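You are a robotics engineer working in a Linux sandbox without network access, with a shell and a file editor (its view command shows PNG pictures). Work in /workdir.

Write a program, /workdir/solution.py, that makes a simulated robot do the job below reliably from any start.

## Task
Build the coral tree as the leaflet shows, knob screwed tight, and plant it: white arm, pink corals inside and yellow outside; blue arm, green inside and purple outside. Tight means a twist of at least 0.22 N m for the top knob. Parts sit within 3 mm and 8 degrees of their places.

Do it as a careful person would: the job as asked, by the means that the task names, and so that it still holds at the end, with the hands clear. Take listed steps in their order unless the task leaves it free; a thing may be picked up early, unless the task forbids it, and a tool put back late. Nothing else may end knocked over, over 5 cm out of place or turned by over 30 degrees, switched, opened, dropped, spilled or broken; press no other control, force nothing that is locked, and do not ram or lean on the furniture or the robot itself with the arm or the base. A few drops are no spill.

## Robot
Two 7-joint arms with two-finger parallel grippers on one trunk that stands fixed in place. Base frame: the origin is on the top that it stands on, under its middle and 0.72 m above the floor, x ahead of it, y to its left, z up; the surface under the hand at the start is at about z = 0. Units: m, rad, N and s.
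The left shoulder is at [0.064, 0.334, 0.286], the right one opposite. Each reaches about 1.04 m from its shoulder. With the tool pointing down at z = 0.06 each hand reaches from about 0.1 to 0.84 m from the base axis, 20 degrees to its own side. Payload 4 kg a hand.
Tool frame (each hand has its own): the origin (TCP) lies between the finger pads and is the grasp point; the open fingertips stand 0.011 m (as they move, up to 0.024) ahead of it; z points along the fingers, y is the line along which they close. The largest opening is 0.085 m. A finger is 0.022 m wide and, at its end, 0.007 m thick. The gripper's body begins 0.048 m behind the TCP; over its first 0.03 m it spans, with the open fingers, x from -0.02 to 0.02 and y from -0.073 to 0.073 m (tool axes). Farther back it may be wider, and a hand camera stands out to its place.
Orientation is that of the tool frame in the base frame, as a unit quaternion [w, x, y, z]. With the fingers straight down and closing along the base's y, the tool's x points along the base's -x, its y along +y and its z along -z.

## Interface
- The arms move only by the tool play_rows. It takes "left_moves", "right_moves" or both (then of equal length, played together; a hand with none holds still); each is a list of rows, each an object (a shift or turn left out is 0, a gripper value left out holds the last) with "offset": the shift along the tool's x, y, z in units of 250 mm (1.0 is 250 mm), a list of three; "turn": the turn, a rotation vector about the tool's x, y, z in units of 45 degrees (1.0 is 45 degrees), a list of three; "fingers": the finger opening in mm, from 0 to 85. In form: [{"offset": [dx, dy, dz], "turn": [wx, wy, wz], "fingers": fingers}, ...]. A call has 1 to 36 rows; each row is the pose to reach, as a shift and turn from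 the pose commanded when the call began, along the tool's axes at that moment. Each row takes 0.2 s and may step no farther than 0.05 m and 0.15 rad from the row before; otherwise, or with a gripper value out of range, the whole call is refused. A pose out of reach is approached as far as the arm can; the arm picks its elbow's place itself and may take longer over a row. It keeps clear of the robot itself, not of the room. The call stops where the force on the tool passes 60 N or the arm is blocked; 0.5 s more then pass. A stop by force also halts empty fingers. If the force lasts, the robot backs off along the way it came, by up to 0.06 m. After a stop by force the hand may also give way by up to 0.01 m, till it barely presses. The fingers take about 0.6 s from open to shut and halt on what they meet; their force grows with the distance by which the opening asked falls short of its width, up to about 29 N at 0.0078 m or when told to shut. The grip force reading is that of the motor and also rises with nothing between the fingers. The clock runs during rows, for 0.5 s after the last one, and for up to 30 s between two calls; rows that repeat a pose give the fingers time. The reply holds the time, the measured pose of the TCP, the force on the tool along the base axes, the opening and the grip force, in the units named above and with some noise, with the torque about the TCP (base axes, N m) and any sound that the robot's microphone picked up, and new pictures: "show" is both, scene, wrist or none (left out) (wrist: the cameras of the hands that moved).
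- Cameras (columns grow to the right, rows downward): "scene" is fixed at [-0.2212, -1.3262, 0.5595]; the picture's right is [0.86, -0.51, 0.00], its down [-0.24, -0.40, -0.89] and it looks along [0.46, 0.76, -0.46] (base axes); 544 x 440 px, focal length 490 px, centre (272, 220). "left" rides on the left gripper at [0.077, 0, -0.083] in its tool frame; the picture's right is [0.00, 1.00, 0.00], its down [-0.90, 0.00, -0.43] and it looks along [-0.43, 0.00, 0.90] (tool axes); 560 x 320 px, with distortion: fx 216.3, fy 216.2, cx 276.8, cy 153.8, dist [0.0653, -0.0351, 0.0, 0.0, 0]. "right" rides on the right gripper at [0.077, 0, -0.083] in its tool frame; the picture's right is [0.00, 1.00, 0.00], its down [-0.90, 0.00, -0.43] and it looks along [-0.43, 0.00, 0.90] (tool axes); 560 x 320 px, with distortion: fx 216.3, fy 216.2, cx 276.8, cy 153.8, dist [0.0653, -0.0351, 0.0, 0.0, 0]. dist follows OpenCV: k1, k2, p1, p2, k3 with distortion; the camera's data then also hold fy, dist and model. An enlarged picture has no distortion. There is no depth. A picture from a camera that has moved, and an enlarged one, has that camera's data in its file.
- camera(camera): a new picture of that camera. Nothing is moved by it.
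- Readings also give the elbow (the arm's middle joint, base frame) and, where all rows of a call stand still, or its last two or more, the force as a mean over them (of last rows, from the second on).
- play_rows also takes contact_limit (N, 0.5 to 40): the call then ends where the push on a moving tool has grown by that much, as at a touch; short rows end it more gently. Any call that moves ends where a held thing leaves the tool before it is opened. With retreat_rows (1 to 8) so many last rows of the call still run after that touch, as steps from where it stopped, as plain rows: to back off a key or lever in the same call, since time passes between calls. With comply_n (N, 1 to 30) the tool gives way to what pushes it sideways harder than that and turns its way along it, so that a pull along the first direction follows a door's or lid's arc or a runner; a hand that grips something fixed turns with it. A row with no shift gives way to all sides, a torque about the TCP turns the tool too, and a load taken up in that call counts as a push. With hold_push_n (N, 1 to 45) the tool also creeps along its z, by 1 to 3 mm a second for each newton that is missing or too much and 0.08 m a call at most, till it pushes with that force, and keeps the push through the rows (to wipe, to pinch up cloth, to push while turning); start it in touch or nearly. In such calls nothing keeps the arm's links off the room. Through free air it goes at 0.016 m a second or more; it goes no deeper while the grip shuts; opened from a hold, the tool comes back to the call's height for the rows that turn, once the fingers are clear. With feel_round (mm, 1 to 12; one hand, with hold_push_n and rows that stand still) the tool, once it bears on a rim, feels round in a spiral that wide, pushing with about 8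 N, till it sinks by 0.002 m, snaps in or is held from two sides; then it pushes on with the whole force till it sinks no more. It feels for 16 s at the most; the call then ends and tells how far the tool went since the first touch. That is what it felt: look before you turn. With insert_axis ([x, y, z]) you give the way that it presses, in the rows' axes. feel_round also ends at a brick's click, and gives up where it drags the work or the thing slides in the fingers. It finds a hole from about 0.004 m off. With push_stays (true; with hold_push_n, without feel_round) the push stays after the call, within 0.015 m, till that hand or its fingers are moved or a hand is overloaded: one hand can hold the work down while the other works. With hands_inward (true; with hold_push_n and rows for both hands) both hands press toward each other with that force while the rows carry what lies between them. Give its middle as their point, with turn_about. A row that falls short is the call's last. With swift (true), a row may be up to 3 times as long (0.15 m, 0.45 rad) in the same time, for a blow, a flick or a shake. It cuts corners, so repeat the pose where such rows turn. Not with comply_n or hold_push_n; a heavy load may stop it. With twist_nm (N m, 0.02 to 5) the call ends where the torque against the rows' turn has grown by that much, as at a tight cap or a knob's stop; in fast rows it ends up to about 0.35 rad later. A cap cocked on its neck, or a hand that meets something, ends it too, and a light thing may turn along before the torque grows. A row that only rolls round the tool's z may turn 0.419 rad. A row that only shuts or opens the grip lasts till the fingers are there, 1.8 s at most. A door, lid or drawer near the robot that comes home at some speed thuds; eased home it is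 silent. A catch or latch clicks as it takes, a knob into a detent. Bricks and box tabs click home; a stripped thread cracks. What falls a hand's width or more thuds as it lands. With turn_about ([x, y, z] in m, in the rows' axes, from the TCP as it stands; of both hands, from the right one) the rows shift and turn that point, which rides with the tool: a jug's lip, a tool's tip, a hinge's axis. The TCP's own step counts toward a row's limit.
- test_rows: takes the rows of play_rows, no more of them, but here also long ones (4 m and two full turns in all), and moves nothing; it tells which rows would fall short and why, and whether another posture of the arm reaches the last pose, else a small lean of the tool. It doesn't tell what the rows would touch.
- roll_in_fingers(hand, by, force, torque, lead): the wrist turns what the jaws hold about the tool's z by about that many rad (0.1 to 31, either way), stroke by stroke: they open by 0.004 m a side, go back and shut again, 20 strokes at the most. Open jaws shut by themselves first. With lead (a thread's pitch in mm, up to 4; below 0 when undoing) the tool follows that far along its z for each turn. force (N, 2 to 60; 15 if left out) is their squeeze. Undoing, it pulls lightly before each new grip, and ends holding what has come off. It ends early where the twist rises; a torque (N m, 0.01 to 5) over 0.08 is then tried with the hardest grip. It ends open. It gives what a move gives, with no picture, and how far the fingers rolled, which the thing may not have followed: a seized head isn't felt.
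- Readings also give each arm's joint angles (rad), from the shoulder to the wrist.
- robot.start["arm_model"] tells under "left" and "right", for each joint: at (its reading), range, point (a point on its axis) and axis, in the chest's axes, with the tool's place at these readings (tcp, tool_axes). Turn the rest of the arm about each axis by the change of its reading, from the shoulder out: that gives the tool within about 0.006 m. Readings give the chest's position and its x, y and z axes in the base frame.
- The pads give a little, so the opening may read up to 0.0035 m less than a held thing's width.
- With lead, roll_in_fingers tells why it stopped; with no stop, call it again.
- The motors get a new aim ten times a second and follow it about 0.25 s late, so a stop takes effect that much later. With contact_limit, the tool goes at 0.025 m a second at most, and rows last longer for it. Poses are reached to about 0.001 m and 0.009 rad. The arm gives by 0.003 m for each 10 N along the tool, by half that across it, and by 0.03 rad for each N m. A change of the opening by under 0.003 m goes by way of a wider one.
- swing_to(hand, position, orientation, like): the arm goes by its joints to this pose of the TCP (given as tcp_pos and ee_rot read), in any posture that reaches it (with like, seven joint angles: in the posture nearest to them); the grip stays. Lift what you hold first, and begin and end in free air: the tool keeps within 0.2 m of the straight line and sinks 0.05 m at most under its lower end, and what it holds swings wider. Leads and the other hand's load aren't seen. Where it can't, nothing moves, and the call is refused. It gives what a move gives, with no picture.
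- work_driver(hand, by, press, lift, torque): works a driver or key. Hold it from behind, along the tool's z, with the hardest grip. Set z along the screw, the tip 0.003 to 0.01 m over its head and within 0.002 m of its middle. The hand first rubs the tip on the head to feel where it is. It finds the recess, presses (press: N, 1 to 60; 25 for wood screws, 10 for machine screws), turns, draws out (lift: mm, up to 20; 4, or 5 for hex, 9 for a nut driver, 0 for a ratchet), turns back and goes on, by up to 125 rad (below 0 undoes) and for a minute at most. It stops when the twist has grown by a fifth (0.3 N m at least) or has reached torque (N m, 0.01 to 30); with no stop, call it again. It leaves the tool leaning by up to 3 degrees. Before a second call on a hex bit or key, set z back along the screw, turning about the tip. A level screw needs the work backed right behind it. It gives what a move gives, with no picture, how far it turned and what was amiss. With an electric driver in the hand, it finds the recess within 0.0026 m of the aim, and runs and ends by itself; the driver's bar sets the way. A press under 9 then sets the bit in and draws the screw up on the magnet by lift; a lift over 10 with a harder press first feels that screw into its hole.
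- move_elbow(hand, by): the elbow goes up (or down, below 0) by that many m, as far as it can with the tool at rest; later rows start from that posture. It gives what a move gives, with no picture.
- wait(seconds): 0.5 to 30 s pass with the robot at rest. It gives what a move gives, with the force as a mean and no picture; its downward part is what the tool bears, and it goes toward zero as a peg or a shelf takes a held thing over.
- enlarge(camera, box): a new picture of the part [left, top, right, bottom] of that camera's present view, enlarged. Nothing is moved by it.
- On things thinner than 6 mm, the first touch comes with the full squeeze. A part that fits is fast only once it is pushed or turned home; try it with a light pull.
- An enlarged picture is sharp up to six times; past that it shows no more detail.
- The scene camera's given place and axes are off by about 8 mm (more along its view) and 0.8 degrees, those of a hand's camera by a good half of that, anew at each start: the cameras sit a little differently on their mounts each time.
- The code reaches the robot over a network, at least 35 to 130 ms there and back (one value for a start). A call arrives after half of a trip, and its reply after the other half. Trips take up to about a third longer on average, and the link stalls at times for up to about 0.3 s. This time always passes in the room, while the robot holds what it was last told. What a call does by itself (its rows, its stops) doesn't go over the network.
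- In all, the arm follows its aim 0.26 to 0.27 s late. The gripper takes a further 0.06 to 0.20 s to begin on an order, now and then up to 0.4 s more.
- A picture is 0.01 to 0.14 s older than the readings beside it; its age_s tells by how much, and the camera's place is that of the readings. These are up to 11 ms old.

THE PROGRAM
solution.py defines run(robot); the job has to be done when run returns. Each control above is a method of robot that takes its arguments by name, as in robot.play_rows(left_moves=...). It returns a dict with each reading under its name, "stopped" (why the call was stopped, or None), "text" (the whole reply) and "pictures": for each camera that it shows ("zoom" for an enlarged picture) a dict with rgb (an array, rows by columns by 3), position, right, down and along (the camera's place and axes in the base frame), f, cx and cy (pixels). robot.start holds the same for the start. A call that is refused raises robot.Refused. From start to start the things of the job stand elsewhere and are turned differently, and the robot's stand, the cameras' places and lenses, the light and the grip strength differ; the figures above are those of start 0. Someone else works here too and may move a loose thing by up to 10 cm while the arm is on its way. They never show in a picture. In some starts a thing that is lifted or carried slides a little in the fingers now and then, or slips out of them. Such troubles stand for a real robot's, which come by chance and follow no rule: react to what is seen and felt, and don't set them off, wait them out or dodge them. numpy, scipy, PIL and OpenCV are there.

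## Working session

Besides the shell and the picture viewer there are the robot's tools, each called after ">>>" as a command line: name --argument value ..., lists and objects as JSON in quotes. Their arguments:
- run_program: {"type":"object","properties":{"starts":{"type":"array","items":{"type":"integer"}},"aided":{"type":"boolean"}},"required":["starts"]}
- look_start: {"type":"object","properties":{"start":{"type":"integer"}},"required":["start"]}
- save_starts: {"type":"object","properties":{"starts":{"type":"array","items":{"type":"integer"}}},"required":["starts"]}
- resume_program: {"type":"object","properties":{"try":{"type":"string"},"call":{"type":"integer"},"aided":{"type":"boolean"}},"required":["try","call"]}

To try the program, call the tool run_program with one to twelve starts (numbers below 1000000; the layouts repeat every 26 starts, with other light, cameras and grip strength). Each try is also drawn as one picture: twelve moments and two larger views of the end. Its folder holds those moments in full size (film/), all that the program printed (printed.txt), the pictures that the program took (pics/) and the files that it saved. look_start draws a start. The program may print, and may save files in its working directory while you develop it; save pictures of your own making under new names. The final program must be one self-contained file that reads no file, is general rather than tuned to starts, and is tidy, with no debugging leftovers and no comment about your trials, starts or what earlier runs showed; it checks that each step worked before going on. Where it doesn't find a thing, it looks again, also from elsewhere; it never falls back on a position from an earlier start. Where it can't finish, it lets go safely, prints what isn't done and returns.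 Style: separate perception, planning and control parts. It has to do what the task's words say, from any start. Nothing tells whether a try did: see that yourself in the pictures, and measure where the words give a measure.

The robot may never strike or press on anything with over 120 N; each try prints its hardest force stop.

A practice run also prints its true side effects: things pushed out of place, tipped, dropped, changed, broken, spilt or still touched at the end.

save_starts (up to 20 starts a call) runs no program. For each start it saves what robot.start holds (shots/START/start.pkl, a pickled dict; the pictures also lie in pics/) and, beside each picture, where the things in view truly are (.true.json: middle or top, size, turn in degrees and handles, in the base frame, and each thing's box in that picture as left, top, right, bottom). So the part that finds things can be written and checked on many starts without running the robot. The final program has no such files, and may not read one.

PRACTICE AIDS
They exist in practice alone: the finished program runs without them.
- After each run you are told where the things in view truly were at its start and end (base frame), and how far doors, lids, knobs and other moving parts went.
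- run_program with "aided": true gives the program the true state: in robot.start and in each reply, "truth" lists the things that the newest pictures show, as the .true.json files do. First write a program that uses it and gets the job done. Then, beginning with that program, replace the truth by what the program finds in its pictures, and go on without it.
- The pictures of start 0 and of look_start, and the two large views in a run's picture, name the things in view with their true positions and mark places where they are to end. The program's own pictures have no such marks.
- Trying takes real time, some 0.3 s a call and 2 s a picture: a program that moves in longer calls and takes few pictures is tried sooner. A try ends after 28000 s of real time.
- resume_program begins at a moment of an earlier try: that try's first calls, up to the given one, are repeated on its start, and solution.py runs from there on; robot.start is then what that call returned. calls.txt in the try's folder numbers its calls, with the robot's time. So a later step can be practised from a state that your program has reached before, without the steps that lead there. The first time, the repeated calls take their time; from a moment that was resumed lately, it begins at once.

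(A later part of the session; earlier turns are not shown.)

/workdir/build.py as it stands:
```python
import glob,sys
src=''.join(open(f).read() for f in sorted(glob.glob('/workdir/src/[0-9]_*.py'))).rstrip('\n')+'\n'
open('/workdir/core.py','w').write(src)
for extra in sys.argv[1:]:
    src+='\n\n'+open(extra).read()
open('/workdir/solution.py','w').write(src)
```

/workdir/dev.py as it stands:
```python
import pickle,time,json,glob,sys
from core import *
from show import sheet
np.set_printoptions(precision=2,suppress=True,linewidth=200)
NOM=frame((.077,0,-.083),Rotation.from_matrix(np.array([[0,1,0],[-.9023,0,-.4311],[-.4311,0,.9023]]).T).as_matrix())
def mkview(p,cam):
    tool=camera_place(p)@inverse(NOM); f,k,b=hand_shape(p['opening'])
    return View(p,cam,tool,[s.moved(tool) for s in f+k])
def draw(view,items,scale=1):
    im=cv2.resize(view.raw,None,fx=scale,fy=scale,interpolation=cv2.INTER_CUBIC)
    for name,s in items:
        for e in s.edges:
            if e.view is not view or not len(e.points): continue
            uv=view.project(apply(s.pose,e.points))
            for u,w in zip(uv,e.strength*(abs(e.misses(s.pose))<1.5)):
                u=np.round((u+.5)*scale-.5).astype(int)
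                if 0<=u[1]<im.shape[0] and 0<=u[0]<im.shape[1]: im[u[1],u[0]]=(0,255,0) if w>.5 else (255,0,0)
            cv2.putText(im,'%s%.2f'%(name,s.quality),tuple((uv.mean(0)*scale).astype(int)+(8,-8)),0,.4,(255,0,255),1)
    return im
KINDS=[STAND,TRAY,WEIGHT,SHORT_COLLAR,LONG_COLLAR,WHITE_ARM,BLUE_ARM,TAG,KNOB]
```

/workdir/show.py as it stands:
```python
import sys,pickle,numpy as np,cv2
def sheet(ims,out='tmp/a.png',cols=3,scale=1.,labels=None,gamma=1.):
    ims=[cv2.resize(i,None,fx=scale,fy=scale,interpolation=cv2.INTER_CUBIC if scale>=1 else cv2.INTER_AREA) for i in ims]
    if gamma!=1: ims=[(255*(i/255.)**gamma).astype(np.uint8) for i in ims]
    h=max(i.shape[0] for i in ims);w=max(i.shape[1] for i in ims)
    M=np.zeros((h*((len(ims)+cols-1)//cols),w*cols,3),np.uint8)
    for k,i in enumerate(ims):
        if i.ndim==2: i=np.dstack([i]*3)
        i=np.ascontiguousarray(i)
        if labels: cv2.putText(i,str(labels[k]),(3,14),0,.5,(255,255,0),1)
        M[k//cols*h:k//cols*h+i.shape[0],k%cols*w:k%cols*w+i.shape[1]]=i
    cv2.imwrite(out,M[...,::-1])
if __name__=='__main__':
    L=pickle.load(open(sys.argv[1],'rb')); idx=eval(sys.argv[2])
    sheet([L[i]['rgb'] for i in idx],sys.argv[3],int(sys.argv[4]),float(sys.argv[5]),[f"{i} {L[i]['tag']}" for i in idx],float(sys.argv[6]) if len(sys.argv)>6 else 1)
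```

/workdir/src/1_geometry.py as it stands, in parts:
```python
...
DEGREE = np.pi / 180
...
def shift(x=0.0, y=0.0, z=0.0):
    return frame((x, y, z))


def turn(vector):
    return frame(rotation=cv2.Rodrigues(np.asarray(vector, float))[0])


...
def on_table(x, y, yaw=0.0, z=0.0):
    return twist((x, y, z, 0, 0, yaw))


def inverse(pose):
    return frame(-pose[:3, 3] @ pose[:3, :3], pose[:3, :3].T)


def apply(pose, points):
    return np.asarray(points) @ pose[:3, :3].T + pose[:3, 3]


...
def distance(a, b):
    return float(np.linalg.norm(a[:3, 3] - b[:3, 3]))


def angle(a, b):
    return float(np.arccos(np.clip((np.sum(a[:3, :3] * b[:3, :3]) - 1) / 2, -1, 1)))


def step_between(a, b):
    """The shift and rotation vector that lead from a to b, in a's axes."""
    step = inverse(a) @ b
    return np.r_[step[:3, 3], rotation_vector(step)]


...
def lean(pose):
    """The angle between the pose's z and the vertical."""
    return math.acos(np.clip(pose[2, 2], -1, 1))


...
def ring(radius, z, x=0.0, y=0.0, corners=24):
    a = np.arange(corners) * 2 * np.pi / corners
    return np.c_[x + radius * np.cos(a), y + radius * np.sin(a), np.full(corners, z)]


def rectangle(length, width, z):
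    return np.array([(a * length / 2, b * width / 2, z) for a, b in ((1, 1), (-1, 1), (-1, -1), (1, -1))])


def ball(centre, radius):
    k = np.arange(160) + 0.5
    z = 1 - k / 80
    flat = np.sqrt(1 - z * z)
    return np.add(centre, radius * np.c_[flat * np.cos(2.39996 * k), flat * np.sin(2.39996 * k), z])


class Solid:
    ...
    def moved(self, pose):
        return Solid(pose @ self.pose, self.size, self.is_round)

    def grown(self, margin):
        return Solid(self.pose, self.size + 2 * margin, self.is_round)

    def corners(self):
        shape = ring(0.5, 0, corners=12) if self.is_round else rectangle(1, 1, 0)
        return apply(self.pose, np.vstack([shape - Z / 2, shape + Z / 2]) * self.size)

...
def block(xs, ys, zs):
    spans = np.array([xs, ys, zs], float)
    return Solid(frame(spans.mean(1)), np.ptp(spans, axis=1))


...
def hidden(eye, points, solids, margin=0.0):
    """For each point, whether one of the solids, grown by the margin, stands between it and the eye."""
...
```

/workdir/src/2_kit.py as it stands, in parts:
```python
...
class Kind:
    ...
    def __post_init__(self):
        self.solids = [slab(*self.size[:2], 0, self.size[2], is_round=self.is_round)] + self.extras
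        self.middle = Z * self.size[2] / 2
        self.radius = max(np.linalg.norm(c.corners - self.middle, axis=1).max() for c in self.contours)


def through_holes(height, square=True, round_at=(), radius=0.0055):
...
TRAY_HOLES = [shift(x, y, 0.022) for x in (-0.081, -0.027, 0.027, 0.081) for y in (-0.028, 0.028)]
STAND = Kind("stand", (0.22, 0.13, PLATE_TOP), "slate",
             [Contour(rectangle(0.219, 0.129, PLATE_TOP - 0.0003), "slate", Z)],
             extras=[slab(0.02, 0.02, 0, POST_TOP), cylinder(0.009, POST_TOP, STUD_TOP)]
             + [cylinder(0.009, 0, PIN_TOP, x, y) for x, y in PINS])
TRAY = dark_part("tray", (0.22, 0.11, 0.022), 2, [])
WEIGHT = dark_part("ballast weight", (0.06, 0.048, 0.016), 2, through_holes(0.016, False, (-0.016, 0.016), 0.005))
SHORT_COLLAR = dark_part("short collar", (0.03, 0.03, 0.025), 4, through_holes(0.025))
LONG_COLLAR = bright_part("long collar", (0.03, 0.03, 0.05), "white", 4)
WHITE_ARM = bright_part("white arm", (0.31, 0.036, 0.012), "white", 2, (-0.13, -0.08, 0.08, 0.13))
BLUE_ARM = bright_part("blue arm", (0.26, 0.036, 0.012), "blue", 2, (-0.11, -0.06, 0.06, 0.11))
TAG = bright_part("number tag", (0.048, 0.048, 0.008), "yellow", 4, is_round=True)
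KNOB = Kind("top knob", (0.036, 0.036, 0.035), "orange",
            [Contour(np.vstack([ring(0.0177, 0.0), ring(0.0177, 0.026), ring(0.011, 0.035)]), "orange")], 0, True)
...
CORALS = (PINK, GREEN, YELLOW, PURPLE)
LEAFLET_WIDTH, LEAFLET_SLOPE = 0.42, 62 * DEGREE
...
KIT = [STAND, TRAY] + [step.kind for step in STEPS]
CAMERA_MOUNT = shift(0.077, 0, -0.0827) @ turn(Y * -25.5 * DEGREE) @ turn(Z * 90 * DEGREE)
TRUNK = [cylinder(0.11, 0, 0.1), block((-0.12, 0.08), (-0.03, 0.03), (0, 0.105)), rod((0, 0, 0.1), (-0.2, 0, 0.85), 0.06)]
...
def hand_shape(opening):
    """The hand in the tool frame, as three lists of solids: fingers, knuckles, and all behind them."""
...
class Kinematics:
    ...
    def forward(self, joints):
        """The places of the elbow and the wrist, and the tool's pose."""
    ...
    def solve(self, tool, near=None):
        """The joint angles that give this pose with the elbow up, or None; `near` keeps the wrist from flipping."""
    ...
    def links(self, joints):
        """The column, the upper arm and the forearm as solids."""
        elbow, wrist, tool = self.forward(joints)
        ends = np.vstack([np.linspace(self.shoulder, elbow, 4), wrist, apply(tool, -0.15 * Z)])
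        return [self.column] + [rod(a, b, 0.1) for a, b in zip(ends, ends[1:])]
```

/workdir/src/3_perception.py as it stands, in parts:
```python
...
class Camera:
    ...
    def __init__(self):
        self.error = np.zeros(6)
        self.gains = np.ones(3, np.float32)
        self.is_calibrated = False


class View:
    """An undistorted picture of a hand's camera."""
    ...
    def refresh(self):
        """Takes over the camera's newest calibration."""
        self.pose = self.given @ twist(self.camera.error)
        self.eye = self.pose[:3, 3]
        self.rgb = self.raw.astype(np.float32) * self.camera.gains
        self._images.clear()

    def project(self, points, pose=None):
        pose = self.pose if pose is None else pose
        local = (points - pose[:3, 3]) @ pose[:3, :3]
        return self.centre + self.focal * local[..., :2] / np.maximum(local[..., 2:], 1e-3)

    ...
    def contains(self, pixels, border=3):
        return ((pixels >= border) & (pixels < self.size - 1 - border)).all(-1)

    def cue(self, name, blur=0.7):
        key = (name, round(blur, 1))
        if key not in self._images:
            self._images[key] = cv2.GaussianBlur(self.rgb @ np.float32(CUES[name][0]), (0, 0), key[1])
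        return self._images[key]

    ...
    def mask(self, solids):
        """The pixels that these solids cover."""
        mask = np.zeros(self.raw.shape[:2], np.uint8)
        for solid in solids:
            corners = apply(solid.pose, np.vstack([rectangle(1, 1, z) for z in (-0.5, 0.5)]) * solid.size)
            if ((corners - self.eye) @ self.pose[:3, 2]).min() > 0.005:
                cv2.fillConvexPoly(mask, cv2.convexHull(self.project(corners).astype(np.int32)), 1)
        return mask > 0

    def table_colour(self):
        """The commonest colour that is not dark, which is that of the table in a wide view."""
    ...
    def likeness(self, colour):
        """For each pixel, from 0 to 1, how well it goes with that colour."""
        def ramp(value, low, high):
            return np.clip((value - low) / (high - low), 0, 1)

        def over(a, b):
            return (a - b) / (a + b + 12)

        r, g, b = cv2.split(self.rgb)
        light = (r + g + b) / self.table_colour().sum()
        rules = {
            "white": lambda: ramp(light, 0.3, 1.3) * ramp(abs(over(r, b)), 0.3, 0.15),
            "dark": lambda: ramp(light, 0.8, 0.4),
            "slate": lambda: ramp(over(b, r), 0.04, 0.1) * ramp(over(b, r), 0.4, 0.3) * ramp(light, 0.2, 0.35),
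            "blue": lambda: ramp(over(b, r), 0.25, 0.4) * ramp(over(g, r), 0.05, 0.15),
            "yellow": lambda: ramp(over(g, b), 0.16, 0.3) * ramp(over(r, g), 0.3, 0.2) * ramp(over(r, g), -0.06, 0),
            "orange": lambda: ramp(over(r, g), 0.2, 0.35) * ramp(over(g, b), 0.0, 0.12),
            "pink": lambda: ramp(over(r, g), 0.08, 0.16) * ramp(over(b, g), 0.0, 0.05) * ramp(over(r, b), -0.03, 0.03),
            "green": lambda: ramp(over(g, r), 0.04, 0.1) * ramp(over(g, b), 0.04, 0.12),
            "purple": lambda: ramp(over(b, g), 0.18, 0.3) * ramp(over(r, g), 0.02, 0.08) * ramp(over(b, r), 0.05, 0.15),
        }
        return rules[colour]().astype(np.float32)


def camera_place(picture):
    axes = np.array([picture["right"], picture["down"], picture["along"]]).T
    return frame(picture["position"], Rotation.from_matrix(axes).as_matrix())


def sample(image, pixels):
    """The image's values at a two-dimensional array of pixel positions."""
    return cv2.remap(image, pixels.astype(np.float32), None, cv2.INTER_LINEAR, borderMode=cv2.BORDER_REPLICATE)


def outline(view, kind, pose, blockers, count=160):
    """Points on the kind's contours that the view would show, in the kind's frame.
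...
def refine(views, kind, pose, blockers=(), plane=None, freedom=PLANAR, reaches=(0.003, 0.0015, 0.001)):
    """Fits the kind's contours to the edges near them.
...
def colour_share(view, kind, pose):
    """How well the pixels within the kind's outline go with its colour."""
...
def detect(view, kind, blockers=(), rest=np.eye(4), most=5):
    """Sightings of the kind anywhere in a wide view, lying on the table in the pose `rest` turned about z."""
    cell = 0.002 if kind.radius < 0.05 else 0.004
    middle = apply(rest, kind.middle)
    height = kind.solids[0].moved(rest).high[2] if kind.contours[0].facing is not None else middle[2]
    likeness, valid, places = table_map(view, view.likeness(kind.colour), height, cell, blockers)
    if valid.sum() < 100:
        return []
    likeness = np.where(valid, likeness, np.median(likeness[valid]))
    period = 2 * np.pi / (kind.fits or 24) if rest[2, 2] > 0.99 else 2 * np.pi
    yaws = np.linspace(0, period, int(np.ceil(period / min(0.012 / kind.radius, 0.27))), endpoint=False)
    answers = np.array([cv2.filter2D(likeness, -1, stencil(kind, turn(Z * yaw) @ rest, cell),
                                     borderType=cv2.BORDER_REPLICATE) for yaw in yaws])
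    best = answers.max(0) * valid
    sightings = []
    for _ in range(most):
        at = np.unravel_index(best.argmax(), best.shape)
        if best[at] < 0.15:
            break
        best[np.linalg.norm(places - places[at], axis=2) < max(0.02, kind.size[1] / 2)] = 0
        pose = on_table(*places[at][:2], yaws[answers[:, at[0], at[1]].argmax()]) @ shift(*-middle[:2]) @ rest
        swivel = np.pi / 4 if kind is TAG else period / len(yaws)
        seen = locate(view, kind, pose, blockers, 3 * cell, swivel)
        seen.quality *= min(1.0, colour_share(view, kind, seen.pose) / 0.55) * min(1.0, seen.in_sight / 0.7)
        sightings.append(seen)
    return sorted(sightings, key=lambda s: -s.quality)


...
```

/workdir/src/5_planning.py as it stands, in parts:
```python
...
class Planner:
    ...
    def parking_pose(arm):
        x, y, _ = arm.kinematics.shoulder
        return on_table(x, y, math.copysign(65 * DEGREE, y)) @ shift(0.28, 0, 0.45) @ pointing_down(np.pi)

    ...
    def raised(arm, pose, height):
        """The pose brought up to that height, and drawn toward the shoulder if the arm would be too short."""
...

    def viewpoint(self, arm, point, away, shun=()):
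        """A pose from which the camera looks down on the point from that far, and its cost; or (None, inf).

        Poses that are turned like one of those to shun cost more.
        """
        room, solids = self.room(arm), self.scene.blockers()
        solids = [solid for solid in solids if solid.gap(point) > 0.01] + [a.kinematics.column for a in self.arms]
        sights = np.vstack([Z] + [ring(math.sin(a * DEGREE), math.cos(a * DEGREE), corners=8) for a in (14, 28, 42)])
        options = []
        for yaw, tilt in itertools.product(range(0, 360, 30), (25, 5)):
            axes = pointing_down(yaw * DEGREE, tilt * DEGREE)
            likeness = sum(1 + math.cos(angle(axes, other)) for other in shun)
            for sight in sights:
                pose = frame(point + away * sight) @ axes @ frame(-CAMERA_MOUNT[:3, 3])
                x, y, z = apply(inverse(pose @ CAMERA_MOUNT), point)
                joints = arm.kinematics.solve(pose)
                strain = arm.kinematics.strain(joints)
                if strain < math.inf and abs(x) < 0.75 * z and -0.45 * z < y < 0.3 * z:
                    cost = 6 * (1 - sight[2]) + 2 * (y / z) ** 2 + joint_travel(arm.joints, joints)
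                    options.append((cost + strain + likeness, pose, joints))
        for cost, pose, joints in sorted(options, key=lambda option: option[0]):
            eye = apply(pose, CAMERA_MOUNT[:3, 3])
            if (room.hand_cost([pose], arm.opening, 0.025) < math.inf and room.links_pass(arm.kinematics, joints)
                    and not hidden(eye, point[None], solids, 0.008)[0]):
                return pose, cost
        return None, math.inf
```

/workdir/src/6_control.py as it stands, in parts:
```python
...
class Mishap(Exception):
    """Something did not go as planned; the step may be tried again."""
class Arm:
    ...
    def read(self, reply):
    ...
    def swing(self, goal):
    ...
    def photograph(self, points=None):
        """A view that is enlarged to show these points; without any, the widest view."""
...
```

```bash
cd /workdir && python - <<'E'
p='src/2_kit.py'; s=open(p).read()
s=s.replace('''        self.middle = Z * self.size[2] / 2
''','''        self.middle = Z * self.size[2] / 2
        self.corners = np.vstack([solid.corners() for solid in self.solids])
        self.grip_floor = 0.0018 if self.size[2] < 0.02 else max(0.005, self.size[2] - 0.028)
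''')
open(p,'w').write(s)
p='src/3_perception.py'; s=open(p).read()
s=s.replace('''            corners = apply(solid.pose, np.vstack([rectangle(1, 1, z) for z in (-0.5, 0.5)]) * solid.size)
''','''            corners = solid.corners()
''')
s=s.replace('''"dark": lambda: ramp(light, 0.8, 0.4),''','''"dark": lambda: ramp(light, 0.65, 0.35),''')
s=s.replace('''        return rules[colour]().astype(np.float32)''','''        return rules[colour]().astype(np.float32)''')
s=s.replace('''        swivel = np.pi / 4 if kind is TAG else period / len(yaws)
''','''        swivel = period / 2 if kind.radius < 0.05 and kind.fits else period / len(yaws)
''')
open(p,'w').write(s)
E
cat > src/4_scene.py <<'E'

def find_leaflet(views, stand):
    """The middle of the leaflet's foot. It leans back behind the stand, where the views agree on its print."""
    across, up = np.meshgrid(np.arange(-0.36, 0.36, 0.003), np.arange(0.01, 0.14, 0.003))
    face = np.dstack([up * math.cos(LEAFLET_SLOPE), across, up * math.sin(LEAFLET_SLOPE)])
    prints = [(view.cue("white", 1.5) - view.cue("white", 6)) * ~view.mask(view.hand_solids) for view in views]
    window = np.ones(round(LEAFLET_WIDTH / 0.003))
    best = (-math.inf, None)
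    for x, yaw in itertools.product(np.arange(0.07, 0.34, 0.005), np.arange(-12, 13, 2) * DEGREE):
        foot = on_table(stand[0, 3] + x, stand[1, 3], yaw)
        pixels = [view.project(apply(foot, face)) for view in views]
        patches = np.array([sample(image, at) * view.contains(at) for view, image, at in zip(views, prints, pixels)])
        agreement = (patches.sum(0) ** 2 - (patches ** 2).sum(0)).sum(0)
        score = np.convolve(agreement, window, "same")
        if score.max() > best[0]:
            best = (score.max(), foot @ shift(y=across[0, score > 0.98 * score.max()].mean() if score.max() > 0 else 0))
    return best[1]


def leaning_wall(foot, width):
    """A thick wall that rises from the y axis of this frame and leans back toward its x, like a leaflet."""
    run = UNKNOWN_HEIGHT / math.tan(LEAFLET_SLOPE)
    face = block((0, 0.15), (-width / 2, width / 2), (0, UNKNOWN_HEIGHT / math.sin(LEAFLET_SLOPE)))
    back = block((run, 1.0), (-width / 2, width / 2), (0, UNKNOWN_HEIGHT))
    return [face.moved(foot @ turn(Y * (np.pi / 2 - LEAFLET_SLOPE))), back.moved(foot)]


UNKNOWN_HEIGHT = 0.3        # what stands on parts of the table that have not been looked at may be this tall
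SURROUNDINGS = [block((-1, 1), (-2, 2), (-0.1, 0)), block((0.72, 1), (-2, 2), (0, 1.5))]    # table, and beyond it


@dataclass(eq=False)
class Thing:
    kind: Kind
    pose: np.ndarray
    base: "Thing" = None        # what it sits on, if not on the table
    state: str = "loose"        # or "held", "lost" or "fitted"

    @property
    def solids(self):
        return [solid.moved(self.pose) for solid in self.kind.solids]

    @property
    def middle(self):
        return apply(self.pose, self.kind.middle)


class Scene:
    """What is known of the things on the table."""

    def __init__(self, fixtures):
        self.things = []
        self.fixtures = fixtures
        self.leaflet = []
        self.unknown = [block((-0.3, 1), (-2, 2), (0, UNKNOWN_HEIGHT))]

    def all(self, kind, state=None):
        return [thing for thing in self.things if thing.kind is kind and state in (None, thing.state)]

    def missing(self):
        return [kind for kind in dict.fromkeys(KIT) if len(self.all(kind)) < KIT.count(kind)]

    def standing(self, without=()):
        return [thing for thing in self.things if thing.state in ("loose", "fitted") and thing not in without]

    def obstacles(self, without=()):
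        solids = SURROUNDINGS + TRUNK + self.leaflet + self.unknown
        for thing in self.standing(without):
            is_free = thing.base is None and thing.kind not in (STAND, TRAY)
            solids += [solid.grown(0.002 * is_free) for solid in thing.solids]
        return solids

    def blockers(self, thing=None):
        """What may hide the thing from a camera."""
        floor = thing.solids[0].low[2] + 0.003 if thing else 0.0
        solids = self.fixtures + self.leaflet + [s for other in self.standing([thing]) for s in other.solids]
        return [solid for solid in solids if solid.high[2] > floor]

    def move(self, thing, pose):
        """Notes a thing's new pose; what sits on it goes along."""
        change = pose @ inverse(thing.pose)
        thing.pose = pose
        for other in self.things:
            if other.base is thing:
                self.move(other, change @ other.pose)

    def candidates(self, views, kind, rest=np.eye(4)):
        """Sightings of the kind where nothing else is known to be, judged in all views; best first."""
        blockers, found = self.blockers(), []
        sightings = [seen for view in views for seen in detect(view, kind, blockers, rest) if seen.quality > 0.35]
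        for seen in sorted(sightings, key=lambda s: -s.quality):
            if all(distance(seen.pose, other.pose) > 0.015 for other in found):
                showing = [view for view in views if outline(view, kind, seen.pose, blockers)[3] > 0.8 * seen.in_sight]
                seen = refine(showing or [seen.edges[0].view], kind, seen.pose, blockers)
                share = np.mean([colour_share(edges.view, kind, seen.pose) for edges in seen.edges])
                seen.quality *= min(1.0, share / 0.55) * min(1.0, seen.in_sight / 0.7)
                found.append(seen)
        return sorted(found, key=lambda s: -s.quality)

    def discover(self, views, kinds):
        """Adds the things of these kinds that are still missing and show in the views."""
        for kind in kinds:
            for seen in self.candidates(views, kind) if kind in self.missing() else ():
                if seen.quality > 0.5 and kind in self.missing() and all(
                        distance(seen.pose, twin.pose) > 0.9 * kind.size[1] for twin in self.all(kind)):
                    self.things.append(Thing(kind, seen.pose))
        for tray in self.all(TRAY):
            for pose in self.free_holes(tray):
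                kind = coral_at(views, pose)
                if kind in self.missing():
                    self.things.append(Thing(kind, pose, tray))

    def free_holes(self, tray):
        holes = [tray.pose @ hole for hole in TRAY_HOLES]
        return [hole for hole in holes if all(distance(hole, thing.pose) > 0.02 for thing in self.standing([tray]))]

    def fence(self):
        """Takes the table between the outermost things of the kit as known, and walls in the rest."""
        ys = [y for thing in self.standing() for solid in thing.solids for y in (solid.low[1], solid.high[1])]
        self.unknown = (leaning_wall(on_table(0.3, min(ys) - 0.04, -np.pi / 2), 1.2)
                        + leaning_wall(on_table(0.3, max(ys) + 0.04, np.pi / 2), 1.2))


def coral_at(views, pose):
    """The kind of coral that stands at this pose, or None."""
    points = apply(pose, ball((0, 0, 0.022), 0.008))
    shares = [[sample(view.likeness(kind.colour), view.project(points)[None]).mean() for kind in CORALS]
              for view in views
              if view.contains(view.project(points)).all() and not hidden(view.eye, points, view.hand_solids).any()
              and math.hypot(*(view.eye - points[0])[:2]) < 0.8 * view.eye[2]]
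    if shares and np.mean(shares, axis=0).max() > 0.25:
        return CORALS[np.mean(shares, axis=0).argmax()]
    return None

E
cat > src/7_job.py <<'E'

# ======================================================================================
# The job
# ======================================================================================

LANDMARKS = (STAND, BLUE_ARM, WHITE_ARM, TAG, KNOB)
OTHERS = (TRAY, WEIGHT, LONG_COLLAR, SHORT_COLLAR)


class Job:
    def __init__(self, robot):
        self.arms = [Arm(robot, side) for side in ("right", "left")]
        self.scene = Scene(TRUNK + [arm.kinematics.column for arm in self.arms])
        self.planner = Planner(self.scene, self.arms)

    # ---- getting about ----

    def travel(self, arm, goal):
        for other in self.arms:
            if other is not arm:
                self.park(other)
        arm.is_parked = False
        self.follow_route(arm, goal)

    def park(self, arm):
        if not arm.is_parked:
            self.follow_route(arm, self.planner.parking_pose(arm))
            arm.is_parked = True

    def follow_route(self, arm, goal):
        for _ in range(3):
            route = self.planner.route(arm, goal)
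            if route is None:
                raise Mishap("there is no clear way for the arm")
            start, end = route
            if distance(start, arm.pose) < 0.003:
                break
            arm.go(start)
        arm.swing(end)
        if distance(end, goal) > 0.001:
            arm.go(goal)

    # ---- looking ----

    def look_at(self, point, away, radius, arms=None, shun=()):
        """A view from above of what lies within that radius of the point."""
        options = [(*self.planner.viewpoint(arm, point, away, shun), arm) for arm in arms or self.arms]
        pose, _, arm = min(options, key=lambda option: option[1] + option[2].price)
        if pose is None:
            raise Mishap("there is no place to look from")
        self.travel(arm, pose)
        view = arm.photograph(point + ring(radius, 0))
        if arm.camera.gains is None:
            view.balance()
        return view

    def survey(self):
        scene, views = self.scene, []
        for arm in self.arms:
            arm.move(self.planner.raised(arm, arm.pose, UNKNOWN_HEIGHT + 0.08))
        for y in (-0.3, 0.3, -0.7, 0.0, 0.7):
            views.append(self.look_at(np.array([0.28, y, 0]), 0.48, 0.35))
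            scene.discover(views[-1:], [STAND])
            if scene.all(STAND):
                break
        else:
            raise Mishap("the stand is not to be seen")
        stand = scene.all(STAND)[0]
        for y in (0.28, 0.0, -0.28):
            views.append(self.look_at(stand.middle + y * Y, 0.47, 0.25))
        self.views = views


def run(robot):
    Job(robot).survey()
E
python - <<'E'
p='/workdir/src/3_perception.py'; s=open(p).read()
s=s.replace("self.gains = np.ones(3, np.float32)","self.gains = None")
s=s.replace('''        self.rgb = self.raw.astype(np.float32) * self.camera.gains
        self._images.clear()
''','''        self.rgb = self.raw.astype(np.float32) * (1 if self.camera.gains is None else self.camera.gains)
        self._images.clear()

    def balance(self):
        """Sets the camera's gains so that the table in this wide view is grey."""
        self.camera.gains = self.table_colour().mean() / self.table_colour()
        self.refresh()
''')
open(p,'w').write(s)
E
cat > logx.py <<'E'
import pickle as _pk, time as _tm, traceback as _tb, sys as _sys
np.set_printoptions(precision=2, suppress=True, linewidth=220)
_LOG = {"pics": [], "events": []}
_F = None
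_T = [0.0]
def log(*a):
    print("%6.1f" % _T[0], *a, file=_F, flush=True)
def _p(T):
    return "%s yaw %.1f lean %.1f" % (np.round(T[:3, 3] * 1e3, 1), math.degrees(math.atan2(T[1, 0], T[0, 0])), math.degrees(lean(T)))
def _wrap(cls, name, after):
    f = getattr(cls, name)
    def g(self, *a, **k):
        t = _tm.time()
        try:
            r = f(self, *a, **k)
        except Exception as e:
            log("!!", name, repr(e)[:300]); raise
        after(self, r, a, k, _tm.time() - t)
        return r
    setattr(cls, name, g)
class _Spy:
    def __init__(s, r): s._r = r
    def __getattr__(s, n):
        f = getattr(s._r, n)
        if n in ("start", "Refused"): return f
        def g(**k):
            r = f(**k); _Spy.n += 1; _Spy.last = r
            _T[0] = r.get("t", _T[0])
            extra = [l for l in r["text"].split("\n") if not l.startswith(("left", "right", "chest", "t:", "stopped", "truth"))]
            if extra and n != "enlarge": log("   text:", extra)
            return r
        return g
_Spy.n = 0
def _state(a):
    return "#%d %s %s err %s F %s M %s op %.1f q %s" % (_Spy.n, a.side[0], _p(a.pose), np.round((a.reading - a.aim)[:3, 3] * 1e3, 1), a.force, a.torque, a.opening * 1e3, a.joints)
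_wrap(Arm, "play", lambda a, r, x, k, t: log("  play", len(x[0]), k or "", _state(a), r or ""))
_wrap(Arm, "swing", lambda a, r, x, k, t: log("  swing", _state(a)))
def _pic(a, v, x, k, t):
    p = dict(_Spy.last["pictures"]["zoom"]); v.number = len(_LOG["pics"])
    p.update(hand=a.side, opening=a.opening, joints=a.joints, truth=_Spy.last.get("truth"), call=_Spy.n, error=a.camera.error.copy(), gains=a.camera.gains,
             tag="/".join(f.name for f in _tb.extract_stack()[-6:-2] if f.name != "g")[-28:],
             things=[(t.kind.name, t.pose.copy(), t.state) for t in _JOB[0].scene.things], load=a.load and (a.load.kind.name, a.in_hand.copy()))
    _LOG["pics"].append(p); log("  pic", v.number, p["tag"], "bias", a.bias * 1e3)
_wrap(Arm, "photograph", _pic)
_JOB = []
_wrap(Job, "__init__", lambda j, *a: _JOB.append(j))
_wrap(Scene, "candidates", lambda s, r, a, k, t: log("candidates", a[1].name, "%.1fs" % t, [(round(x.quality, 2), _p(x.pose)) for x in r[:4]]))
_run = run
def run(robot):
    global _F
    _F = open("log.txt", "w"); t = _tm.time()
    _LOG["start"] = robot.start
    try:
        _run(_Spy(robot))
    except BaseException:
        print(_tb.format_exc()[-900:]); log(_tb.format_exc())
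    finally:
        _pk.dump(_LOG, open("log.pkl", "wb"))
        print("sim %.0f s, real %.0f s, %d calls, %d pictures" % (_T[0], _tm.time() - t, _Spy.n, len(_LOG["pics"])))
E
python build.py logx.py && cat > t4.py <<'E'
from dev import *
class R: pass
for s in (0,8,25):
    r=R(); r.start=pickle.load(open(f'shots/{s}/start.pkl','rb'))
    j=Job(r)
    for a in j.arms:
        k=a.kinematics; q=k.solve(a.pose)
        print(a.joints,q,step_between(a.pose,k.forward(a.joints)[2])*1e3,step_between(a.pose,k.forward(q)[2])*1e3, step_between(CAMERA_MOUNT,NOM)*1e3)
        print(k.solve(j.planner.parking_pose(a)))
        a.reading=j.planner.raised(a,a.pose,.38); a.joints=k.solve(a.pose)
        t=time.time(); rt=j.planner.route(a,j.planner.parking_pose(a)); print(rt and [x[:3,3] for x in rt],time.time()-t)
    a=j.arms[0]
    for y in (-.8,-.55,-.3,0,.3):
        t=time.time(); p,c=j.planner.viewpoint(a,np.array([.28,y,0]),.48); print(y,p[:3].ravel(),c,a.kinematics.solve(p),time.time()-t, j.planner.route(a,p) is not None)
E
python t4.py
```

```text
[-0.37  0.46  0.36  1.45 -0.16  1.26 -2.4 ] [-0.59  0.45 -0.    1.44 -0.    1.25 -2.55] [ 4.18  1.48 -1.6  -1.14  0.63  0.05] [-0.03  0.03 -0.    0.   -0.   -0.  ] [-0.    0.13 -0.27 -0.65 -0.    0.  ]
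[-1.13 -0.07 -0.    1.47  0.    1.74  0.  ]
[array([ 0.46, -0.6 ,  0.38]), array([ 0.18, -0.58,  0.45])] 0.011415958404541016
[ 0.76  0.51  0.13  1.01 -0.07  1.62  2.5 ] [ 0.69  0.51  0.    1.01 -0.    1.62  2.45] [ 0.22  1.42 -1.03 -0.38 -1.67  0.21] [ 0.03 -0.01 -0.   -0.    0.   -0.  ] [-0.    0.13 -0.27 -0.65 -0.    0.  ]
[-1.13 -0.07  0.    1.47  0.    1.74  0.  ]
[array([ 0.46, -0.  ,  0.38]), array([0.18, 0.58, 0.45])] 0.01102304458618164
-0.8 [-0.78 -0.5  -0.37  0.31 -0.45  0.87 -0.21 -0.78  0.42  0.   -0.91  0.37] 0.10725024071268437 [-0.82  0.54 -0.    1.01  0.43  1.69 -1.77] 0.025762081146240234 True
-0.55 [-0.91  0.   -0.42  0.31  0.    1.    0.   -0.55  0.42  0.   -0.91  0.37] 0.11331406184934181 [-0.52  0.32 -0.    1.36  0.22  1.85 -2.6 ] 0.03116631507873535 True
-0.3 [-0.45 -0.87 -0.21  0.3  -0.78  0.5  -0.37 -0.27  0.42  0.   -0.91  0.37] 0.21979366828825375 [ 0.52  0.09 -0.    1.64  0.22  1.78 -2.61] 0.03183412551879883 True
0 [ 0.45 -0.87  0.21  0.26 -0.78 -0.5  -0.37  0.03  0.42  0.   -0.91  0.37] 0.25597191767655975 [ 1.29  0.44 -0.    1.17  0.32  1.83 -2.3 ] 0.029203414916992188 True
0.3 [ 0.45  0.87  0.21  0.26  0.78 -0.5   0.37  0.27  0.42  0.   -0.91  0.37] 0.3419345901939432 [ 1.3   0.47 -0.    1.12  0.12  1.12 -0.28] 0.01988506317138672 True
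[ 0.81  0.35  0.01  1.39 -0.    1.4   2.35] [ 0.8   0.35 -0.    1.39  0.    1.4   2.34] [-1.03 -1.24 -0.03  1.09 -0.57 -0.82] [-0.   -0.01 -0.   -0.    0.    0.  ] [-0.    0.13 -0.27 -0.65 -0.    0.  ]
[-1.13 -0.07 -0.    1.47 -0.    1.74 -0.  ]
[array([ 0.38, -0.  ,  0.38]), array([ 0.18, -0.58,  0.45])] 0.00931692123413086
[-0.08  0.34  0.56  1.36 -0.18  1.5  -2.51] [-0.46  0.32  0.    1.34  0.    1.48 -2.68] [ 6.79 -1.81 -1.94  0.86  1.45  0.23] [ 0.03  0.   -0.   -0.    0.    0.  ] [-0.    0.13 -0.27 -0.65 -0.    0.  ]
[-1.13 -0.07  0.    1.47 -0.    1.74 -0.  ]
[array([0.46, 0.53, 0.38]), array([0.18, 0.58, 0.45])] 0.010514259338378906
-0.8 [ 0.91 -0.    0.42  0.25 -0.   -1.   -0.   -0.8   0.42  0.   -0.91  0.37] 0.3060773914994367 [-1.46  0.39 -0.    1.25 -0.44  1.46  1.5 ] 0.0261075496673584 True
-0.55 [ 0.45  0.87  0.21  0.26  0.78 -0.5   0.37 -0.58  0.42  0.   -0.91  0.37] 0.27600129194411277 [-1.21  0.19 -0.    1.53 -0.34  1.7   2.26] 0.03235960006713867 True
-0.3 [-0.78  0.5  -0.37  0.31  0.45  0.87  0.21 -0.32  0.42  0.   -0.91  0.37] 0.20487114810657053 [-0.14  0.14 -0.    1.59 -0.16  1.82  2.75] 0.03368973731994629 True
0 [-0.78  0.5  -0.37  0.31  0.45  0.87  0.21 -0.02  0.42  0.   -0.91  0.37] 0.07913855969242864 [ 0.6   0.31 -0.    1.37 -0.39  1.66  2.02] 0.030614614486694336 True
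0.3 [ 0.    1.    0.    0.28  0.91 -0.    0.42  0.27  0.42  0.   -0.91  0.37] 0.18382609723107757 [ 1.13  0.49 -0.    1.09 -0.2   1.17  0.48] 0.020751953125 True
[ 0.32  0.34  0.96  1.45 -0.28  1.5  -2.5 ] [-0.35  0.26 -0.    1.43 -0.    1.45 -2.79] [10.98  0.71 -3.21 -0.17  0.39  0.2 ] [-0.01 -0.   -0.    0.    0.   -0.  ] [-0.    0.13 -0.27 -0.65 -0.    0.  ]
[-1.13 -0.07 -0.    1.47 -0.    1.74 -0.  ]
[array([ 0.45, -0.47,  0.38]), array([ 0.18, -0.58,  0.45])] 0.01199030876159668
[ 0.51  0.62 -0.53  0.9   0.3   1.69  2.23] [ 0.74  0.57  0.    0.91 -0.    1.66  2.4 ] [-4.32 -2.48  3.8  -2.27 -0.18 -0.75] [-0.01  0.   -0.    0.    0.   -0.  ] [-0.    0.13 -0.27 -0.65 -0.    0.  ]
[-1.13 -0.07  0.    1.47 -0.    1.74  0.  ]
[array([ 0.46, -0.03,  0.38]), array([0.18, 0.58, 0.45])] 0.009914398193359375
-0.8 [-0.45 -0.87 -0.21  0.3  -0.78  0.5  -0.37 -0.77  0.42  0.   -0.91  0.37] 0.1605495686909892 [-0.82  0.32 -0.    1.35  0.43  1.35 -1.34] 0.026841402053833008 True
-0.55 [-0.78 -0.5  -0.37  0.31 -0.45  0.87 -0.21 -0.53  0.42  0.   -0.91  0.37] 0.07890202995296572 [-0.36  0.19 -0.    1.53  0.34  1.7  -2.26] 0.03221702575683594 True
-0.3 [-0.45 -0.87 -0.21  0.3  -0.78  0.5  -0.37 -0.27  0.42  0.   -0.91  0.37] 0.16615721960926538 [ 0.52  0.09 -0.    1.64  0.22  1.78 -2.61] 0.032355308532714844 True
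0 [ 0.78 -0.5   0.37  0.25 -0.45 -0.87 -0.21  0.02  0.42  0.   -0.91  0.37] 0.2507708144944474 [ 1.39  0.26 -0.    1.44  0.41  1.6  -1.93] 0.030514955520629883 True
0.3 [ 0.45  0.87  0.21  0.26  0.78 -0.5   0.37  0.27  0.42  0.   -0.91  0.37] 0.36037167822047483 [ 1.3   0.47 -0.    1.12  0.12  1.12 -0.28] 0.02162909507751465 True
```

```bash
cd /workdir && cat > ed.py <<'E'
def sub(path,*pairs):
    import glob
    path=glob.glob(f'/workdir/src/{path}_*.py')[0] if isinstance(path,int) else path
    s=open(path).read()
    for a,b in zip(pairs[::2],pairs[1::2]):
        assert s.count(a)==1,(s.count(a),a)
        s=s.replace(a,b)
    open(path,'w').write(s)
def cut(path,start,end,new):
    import glob
    path=glob.glob(f'/workdir/src/{path}_*.py')[0] if isinstance(path,int) else path
    s=open(path).read(); assert s.count(start)==1,(s.count(start),start)
    i=s.index(start); j=s.index(end,i+1) if end else len(s)
    open(path,'w').write(s[:i]+new+s[j:])
E
python - <<'E'
from ed import *
sub(5,"def viewpoint(self, arm, point, away, shun=()):","def viewpoint(self, arm, point, away, facing=None):",
"Poses that are turned like one of those to shun cost more.","`facing` is the hand's preferred turn about the vertical.",
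"likeness = sum(1 + math.cos(angle(axes, other)) for other in shun)","askew = 0 if facing is None else 1 - math.cos(yaw * DEGREE - facing)",
"cost + strain + likeness","cost + strain + askew")
cut(7,"    def look_at(",None,'''    def look_at(self, point, away, radius, arms=None, facing=None):
        """A view from above of what lies within that radius of the point."""
        options = [(*self.planner.viewpoint(arm, point, away, facing), arm) for arm in arms or self.arms]
        pose, _, arm = min(options, key=lambda option: option[1] + option[2].price)
        if pose is None:
            raise Mishap("there is no place to look from")
        self.travel(arm, pose)
        if arm.camera.gains is None:
            arm.photograph().balance()
        return arm.photograph(point + ring(radius, 0))

    def survey(self):
        scene, views = self.scene, []
        for arm in self.arms:
            arm.move(self.planner.raised(arm, arm.pose, UNKNOWN_HEIGHT + 0.08))
        for y in (-0.3, 0.3, -0.7, 0.0, 0.7):
            views.append(self.look_at(np.array([0.28, y, 0]), 0.48, 0.35, self.arms[:1], 0))
            scene.discover(views[-1:], [STAND])
            if scene.all(STAND):
                break
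        else:
            raise Mishap("the stand is not to be seen")
        stand = scene.all(STAND)[0]
        for y in (0.28, 0.0, -0.28):
            views.append(self.look_at(stand.middle + y * Y, 0.47, 0.25, self.arms[:1], 0))
        scene.leaflet = leaning_wall(find_leaflet(views, stand.pose), LEAFLET_WIDTH + 0.04)
        scene.discover(views[1:], LANDMARKS + (TRAY,))
        scene.fence()
        for facing in (np.pi / 2, -np.pi / 2, np.pi):
            self.look_at(stand.middle + on_table(0, 0, facing)[:3, 0] * 0.0, 0.3, 0.125, self.arms[:1], facing)


def run(robot):
    Job(robot).survey()
''')
E
python build.py logx.py
```

```text
(no output)
```

>>> run_program --starts '[0,3]' --aided true

```text
start 0: the program ran to its end; ended at 44 s after 18 calls; force stops 0; side effects: none; picture: runs/010_start0/film.png
truly, at the start (base frame, m): ballast weight middle [0.162, -0.366, 0.008], turned -104.0 degrees; ballast weight middle [0.395, -0.311, 0.008], turned -84.0 degrees; long collar middle [0.105, -0.747, 0.025], turned -65.0 degrees; white arm middle [0.248, -0.917, 0.006], turned -6.0 degrees; long collar middle [0.161, -0.674, 0.025], turned -97.0 degrees; blue arm middle [0.273, -0.825, 0.006], turned 1.0 degrees; short collar middle [0.298, -0.75, 0.013], turned -85.0 degrees; number tag middle [0.337, -0.678, 0.004], turned -88.0 degrees; pink coral middle [0.186, -0.188, 0.033], turned -103.0 degrees; pink coral middle [0.304, -0.158, 0.033], turned -53.0 degrees; yellow coral middle [0.356, -0.171, 0.041], turned -103.0 degrees; yellow coral middle [0.238, -0.2, 0.041], turned -53.0 degrees; green coral middle [0.199, -0.133, 0.029], turned -103.0 degrees; green coral middle [0.291, -0.213, 0.029], turned -53.0 degrees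; purple coral middle [0.251, -0.146, 0.037], turned -103.0 degrees; purple coral middle [0.343, -0.225, 0.037], turned -53.0 degrees
truly, at the end (base frame, m): ballast weight middle [0.162, -0.366, 0.008], turned -104.0 degrees; ballast weight middle [0.395, -0.311, 0.008], turned -84.0 degrees; long collar middle [0.105, -0.747, 0.025], turned -65.0 degrees; white arm middle [0.248, -0.917, 0.006], turned -6.0 degrees; long collar middle [0.161, -0.674, 0.025], turned -97.0 degrees; blue arm middle [0.273, -0.825, 0.006], turned 1.0 degrees; short collar middle [0.298, -0.75, 0.013], turned -85.0 degrees; number tag middle [0.337, -0.678, 0.004], turned -88.0 degrees; pink coral middle [0.186, -0.188, 0.033], turned -103.0 degrees; pink coral middle [0.304, -0.158, 0.033], turned -53.0 degrees; yellow coral middle [0.356, -0.171, 0.041], turned -103.0 degrees; yellow coral middle [0.238, -0.2, 0.041], turned -53.0 degrees; green coral middle [0.199, -0.133, 0.029], turned -103.0 degrees; green coral middle [0.291, -0.213, 0.029], turned -53.0 degrees; purple coral middle [0.251, -0.146, 0.037], turned -103.0 degrees; purple coral middle [0.343, -0.225, 0.037], turned -53.0 degrees
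sim 44 s, real 33 s, 18 calls, 8 pictures

start 3: the program ran to its end; ended at 72 s after 19 calls; force stops 0; side effects: none; picture: runs/010_start3/film.png
truly, at the start (base frame, m): ballast weight middle [0.108, 0.061, 0.008], turned -117.0 degrees; ballast weight middle [0.415, 0.061, 0.008], turned -117.0 degrees; long collar middle [0.146, -0.329, 0.025], turned -69.0 degrees; white arm middle [0.312, -0.529, 0.006], turned 11.0 degrees; long collar middle [0.131, -0.197, 0.025], turned -87.0 degrees; blue arm middle [0.321, -0.422, 0.006], turned 0.0 degrees; short collar middle [0.341, -0.318, 0.013], turned -67.0 degrees; number tag middle [0.403, -0.213, 0.004], turned -81.0 degrees; pink coral middle [0.287, 0.199, 0.033], turned -103.0 degrees; pink coral middle [0.405, 0.229, 0.033], turned -53.0 degrees; yellow coral middle [0.457, 0.216, 0.041], turned -103.0 degrees; yellow coral middle [0.339, 0.186, 0.041], turned -53.0 degrees; green coral middle [0.299, 0.254, 0.029], turned -103.0 degrees; green coral middle [0.392, 0.174, 0.029], turned -53.0 degrees; purple coral middle [0.352, 0.241, 0.037], turned -103.0 degrees; purple coral middle [0.445, 0.162, 0.037], turned -53.0 degrees
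truly, at the end (base frame, m): ballast weight middle [0.108, 0.061, 0.008], turned -117.0 degrees; ballast weight middle [0.415, 0.061, 0.008], turned -117.0 degrees; long collar middle [0.146, -0.329, 0.025], turned -69.0 degrees; white arm middle [0.312, -0.529, 0.006], turned 11.0 degrees; long collar middle [0.131, -0.197, 0.025], turned -87.0 degrees; blue arm middle [0.321, -0.422, 0.006], turned 0.0 degrees; short collar middle [0.341, -0.318, 0.013], turned -67.0 degrees; number tag middle [0.403, -0.213, 0.004], turned -81.0 degrees; pink coral middle [0.287, 0.199, 0.033], turned -103.0 degrees; pink coral middle [0.405, 0.229, 0.033], turned -53.0 degrees; yellow coral middle [0.457, 0.216, 0.041], turned -103.0 degrees; yellow coral middle [0.339, 0.186, 0.041], turned -53.0 degrees; green coral middle [0.299, 0.254, 0.029], turned -103.0 degrees; green coral middle [0.392, 0.174, 0.029], turned -53.0 degrees; purple coral middle [0.352, 0.241, 0.037], turned -103.0 degrees; purple coral middle [0.445, 0.162, 0.037], turned -53.0 degrees
sim 72 s, real 44 s, 19 calls, 8 pictures
```

```bash
cd /workdir && cut -c1-250 runs/010_start3/log.txt; cat >> dev.py <<'E'
class FakeRobot:
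    class Refused(Exception): pass
def load(run):
    d=glob.glob(f'runs/{run}*')[0]; G=pickle.load(open(d+'/log.pkl','rb'))
    r=FakeRobot(); r.start=G['start']; job=Job(r)
    return G,job
def view_of(G,job,i,own_calibration=True):
    p=G['pics'][i]; arm=[a for a in job.arms if a.side==p['hand']][0]
    if own_calibration: arm.camera.error=p['error']
    arm.camera.gains=next((q['gains'] for q in G['pics'][i:] if q['hand']==p['hand'] and q['gains'] is not None),None)
    tool=camera_place(p)@inverse(CAMERA_MOUNT); f,k,b=hand_shape(p['opening'])
    v=View(p,arm.camera,tool,[s.moved(tool) for s in f+k]+arm.kinematics.links(p['joints'])[1:4]); v.number=i
    return v
def P(T): return "%s yaw %.1f lean %.1f" % (np.round(T[:3, 3] * 1e3, 1), math.degrees(math.atan2(T[1, 0], T[0, 0])), math.degrees(lean(T)))
BYNAME={k.name:k for k in KIT}
def wire(view,im,solids,col=(255,255,0),scale=1):
    for s in solids:
        c=s.corners(); n=len(c)//2
        for a,b in [(i,(i+1)%n) for i in range(n)]+[(n+i,n+(i+1)%n) for i in range(n)]+[(i,i+n) for i in range(n)]*(n==4):
            pts=np.linspace(c[a],c[b],20); pts=pts[(pts-view.eye)@view.pose[:3,2]>.02]
            if len(pts)>1: cv2.polylines(im,[((view.project(pts)+.5)*scale-.5).round().astype(np.int32)],False,col,1)
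    return im
E
cat > sh.py <<'E'
import sys,glob,pickle
from show import sheet
L=pickle.load(open(glob.glob(f'runs/{sys.argv[1]}')[0]+'/log.pkl','rb'))['pics']; idx=[i for i in eval(sys.argv[2]) if i<len(L)]
a=sys.argv[3:]+[None]*3
sheet([L[i]['rgb'] for i in idx],'tmp/a.png',int(a[0] or 4),float(a[1] or .7),[f"{i} {L[i]['tag']}" for i in idx],float(a[2] or 1))
E
python sh.py 010_start3 "range(8)"
```

```text
   1.4   play 4  #1 r [ 493.4 -345.6  379.6] yaw 180.0 lean 179.9 err [-0.3 -0.9 -0.4] F [-0.5  0.3  0.1] M [ 0.02 -0.02 -0.02] op 85.3 q [ 0.71  0.45  1.23  1.31 -0.42  1.66 -2.69] 
   2.8   play 4  #2 l [443.6 121.8 380.1] yaw 180.0 lean 180.0 err [0.4 0.1 0.1] F [ 0.  -1.2 -0.5] M [0.   0.02 0.01] op 85.4 q [ 0.11  0.35 -0.59  1.26  0.19  1.59  2.48] 
  10.8   swing #3 l [178.6 584.  449.9] yaw 65.1 lean 179.7 err [ 0.1  0.1 -0.1] F [ 0.7 -0.2  0.1] M [-0.01  0.   -0.02] op 85.4 q [-1.09 -0.07  0.05  1.47  0.    1.75 -0.  ]
  14.6   swing #4 r [ 392.2 -364.5  358.2] yaw -150.1 lean 154.9 err [-0.1  0.2 -0. ] F [ 0.3 -0.6 -0.6] M [-0.03 -0.01  0.01] op 85.3 q [ 0.09  0.33  0.04  1.39  0.19  1.82 -2.67]
  14.6   pic 0 run/run/survey/look_at bias [-0.34  0.2   0.13 -0.08 -0.04  0.06]
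  14.6   pic 1 run/run/survey/look_at bias [-0.26  0.19  0.02 -0.13  0.15 -0.08]
  14.6 candidates stand 0.2s [(0.87, '[ 288.1 -133.1    0. ] yaw 90.2 lean 0.0'), (np.float64(0.46), '[288.  -83.1   0. ] yaw 90.1 lean 0.0')]
  28.6   swing #7 r [318.4 129.2 368.5] yaw 149.6 lean 154.8 err [ 0.2 -0.3  0. ] F [-1.4 -0.4 -0.1] M [0.   0.03 0.02] op 85.3 q [ 0.79  0.57 -0.04  0.97 -0.41  1.69  1.76]
  28.6   pic 2 run/run/survey/look_at bias [-0.15 -0.11  0.41  0.23 -0.69  0.14]
  31.5   swing #9 r [322.7 -19.5 354.7] yaw 179.9 lean 155.2 err [-0.2 -0.1  0.2] F [0.8 0.1 0.3] M [-0.02 -0.02 -0.04] op 85.3 q [ 0.63  0.46 -0.05  1.2  -0.26  1.81  2.44]
  31.5   pic 3 run/run/survey/look_at bias [-0.21 -0.06  0.42 -0.9  -0.16 -1.12]
  34.6   swing #11 r [ 398.4 -350.   354.6] yaw 150.2 lean 154.9 err [-0.3  0.2  0.1] F [0.5 0.3 0.3] M [-0.05 -0.01  0.01] op 85.3 q [-0.2   0.36 -0.03  1.35 -0.14  1.84  2.79]
  34.6   pic 4 run/run/survey/look_at bias [ 0.03 -0.3   0.39 -1.13 -0.69  0.11]
  34.6 candidates blue arm 0.5s [(np.float64(0.4), '[ 311.2 -427.3    0. ] yaw 0.9 lean 0.0')]
  34.6 candidates white arm 0.7s [(np.float64(0.89), '[ 302.4 -535.3    0. ] yaw 10.9 lean 0.0')]
  34.6 candidates number tag 0.2s []
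  34.6 candidates top knob 0.1s [(0.56, '[214.   22.7   0. ] yaw -21.9 lean 0.0')]
  34.6 candidates tray 0.4s [(0.35, '[378.8 199.5   0. ] yaw 167.3 lean 0.0')]
  53.9   swing #13 r [ 288.1 -136.6  259.9] yaw -89.9 lean 175.0 err [ 0.  -0.4 -0.1] F [ 0.3  0.  -0.6] M [ 0.    0.   -0.02] op 85.3 q [ 0.77  0.08  0.01  1.94  0.07  1.18 -2.36]
  55.1   play 3  #14 r [ 288.2 -135.8  207.9] yaw -89.9 lean 174.9 err [ 0.1  0.4 -0.1] F [-0.4  0.4  0.6] M [ 0.02 -0.02 -0.02] op 85.3 q [ 0.76  0.15  0.    2.05  0.07  1.   -2.37] 
  55.1   pic 5 run/run/survey/look_at bias [-0.55  0.17  0.48  0.1  -1.73  0.17]
  65.7   swing #16 r [ 287.6 -129.8  208. ] yaw 89.9 lean 175.1 err [-0.5  0.2 -0. ] F [-0.4  0.  -0.8] M [ 0.02  0.02 -0.04] op 85.3 q [ 0.64  0.09 -0.01  2.13 -0.09  0.87  0.98]
  65.7   pic 6 run/run/survey/look_at bias [-0.07  0.17  0.29 -0.25  0.05  0.61]
  71.8   swing #18 r [ 291.4 -133.4  208.1] yaw -0.1 lean 175.0 err [ 0.3 -0.3  0.1] F [-0.3  0.2  0.1] M [ 0.03 -0.04 -0.02] op 85.3 q [ 0.8   0.08  0.04  2.14  0.08  0.87 -0.81]
  71.8   pic 7 run/run/survey/look_at bias [-0.65  0.2   0.37 -0.37  0.25  0.58]
```

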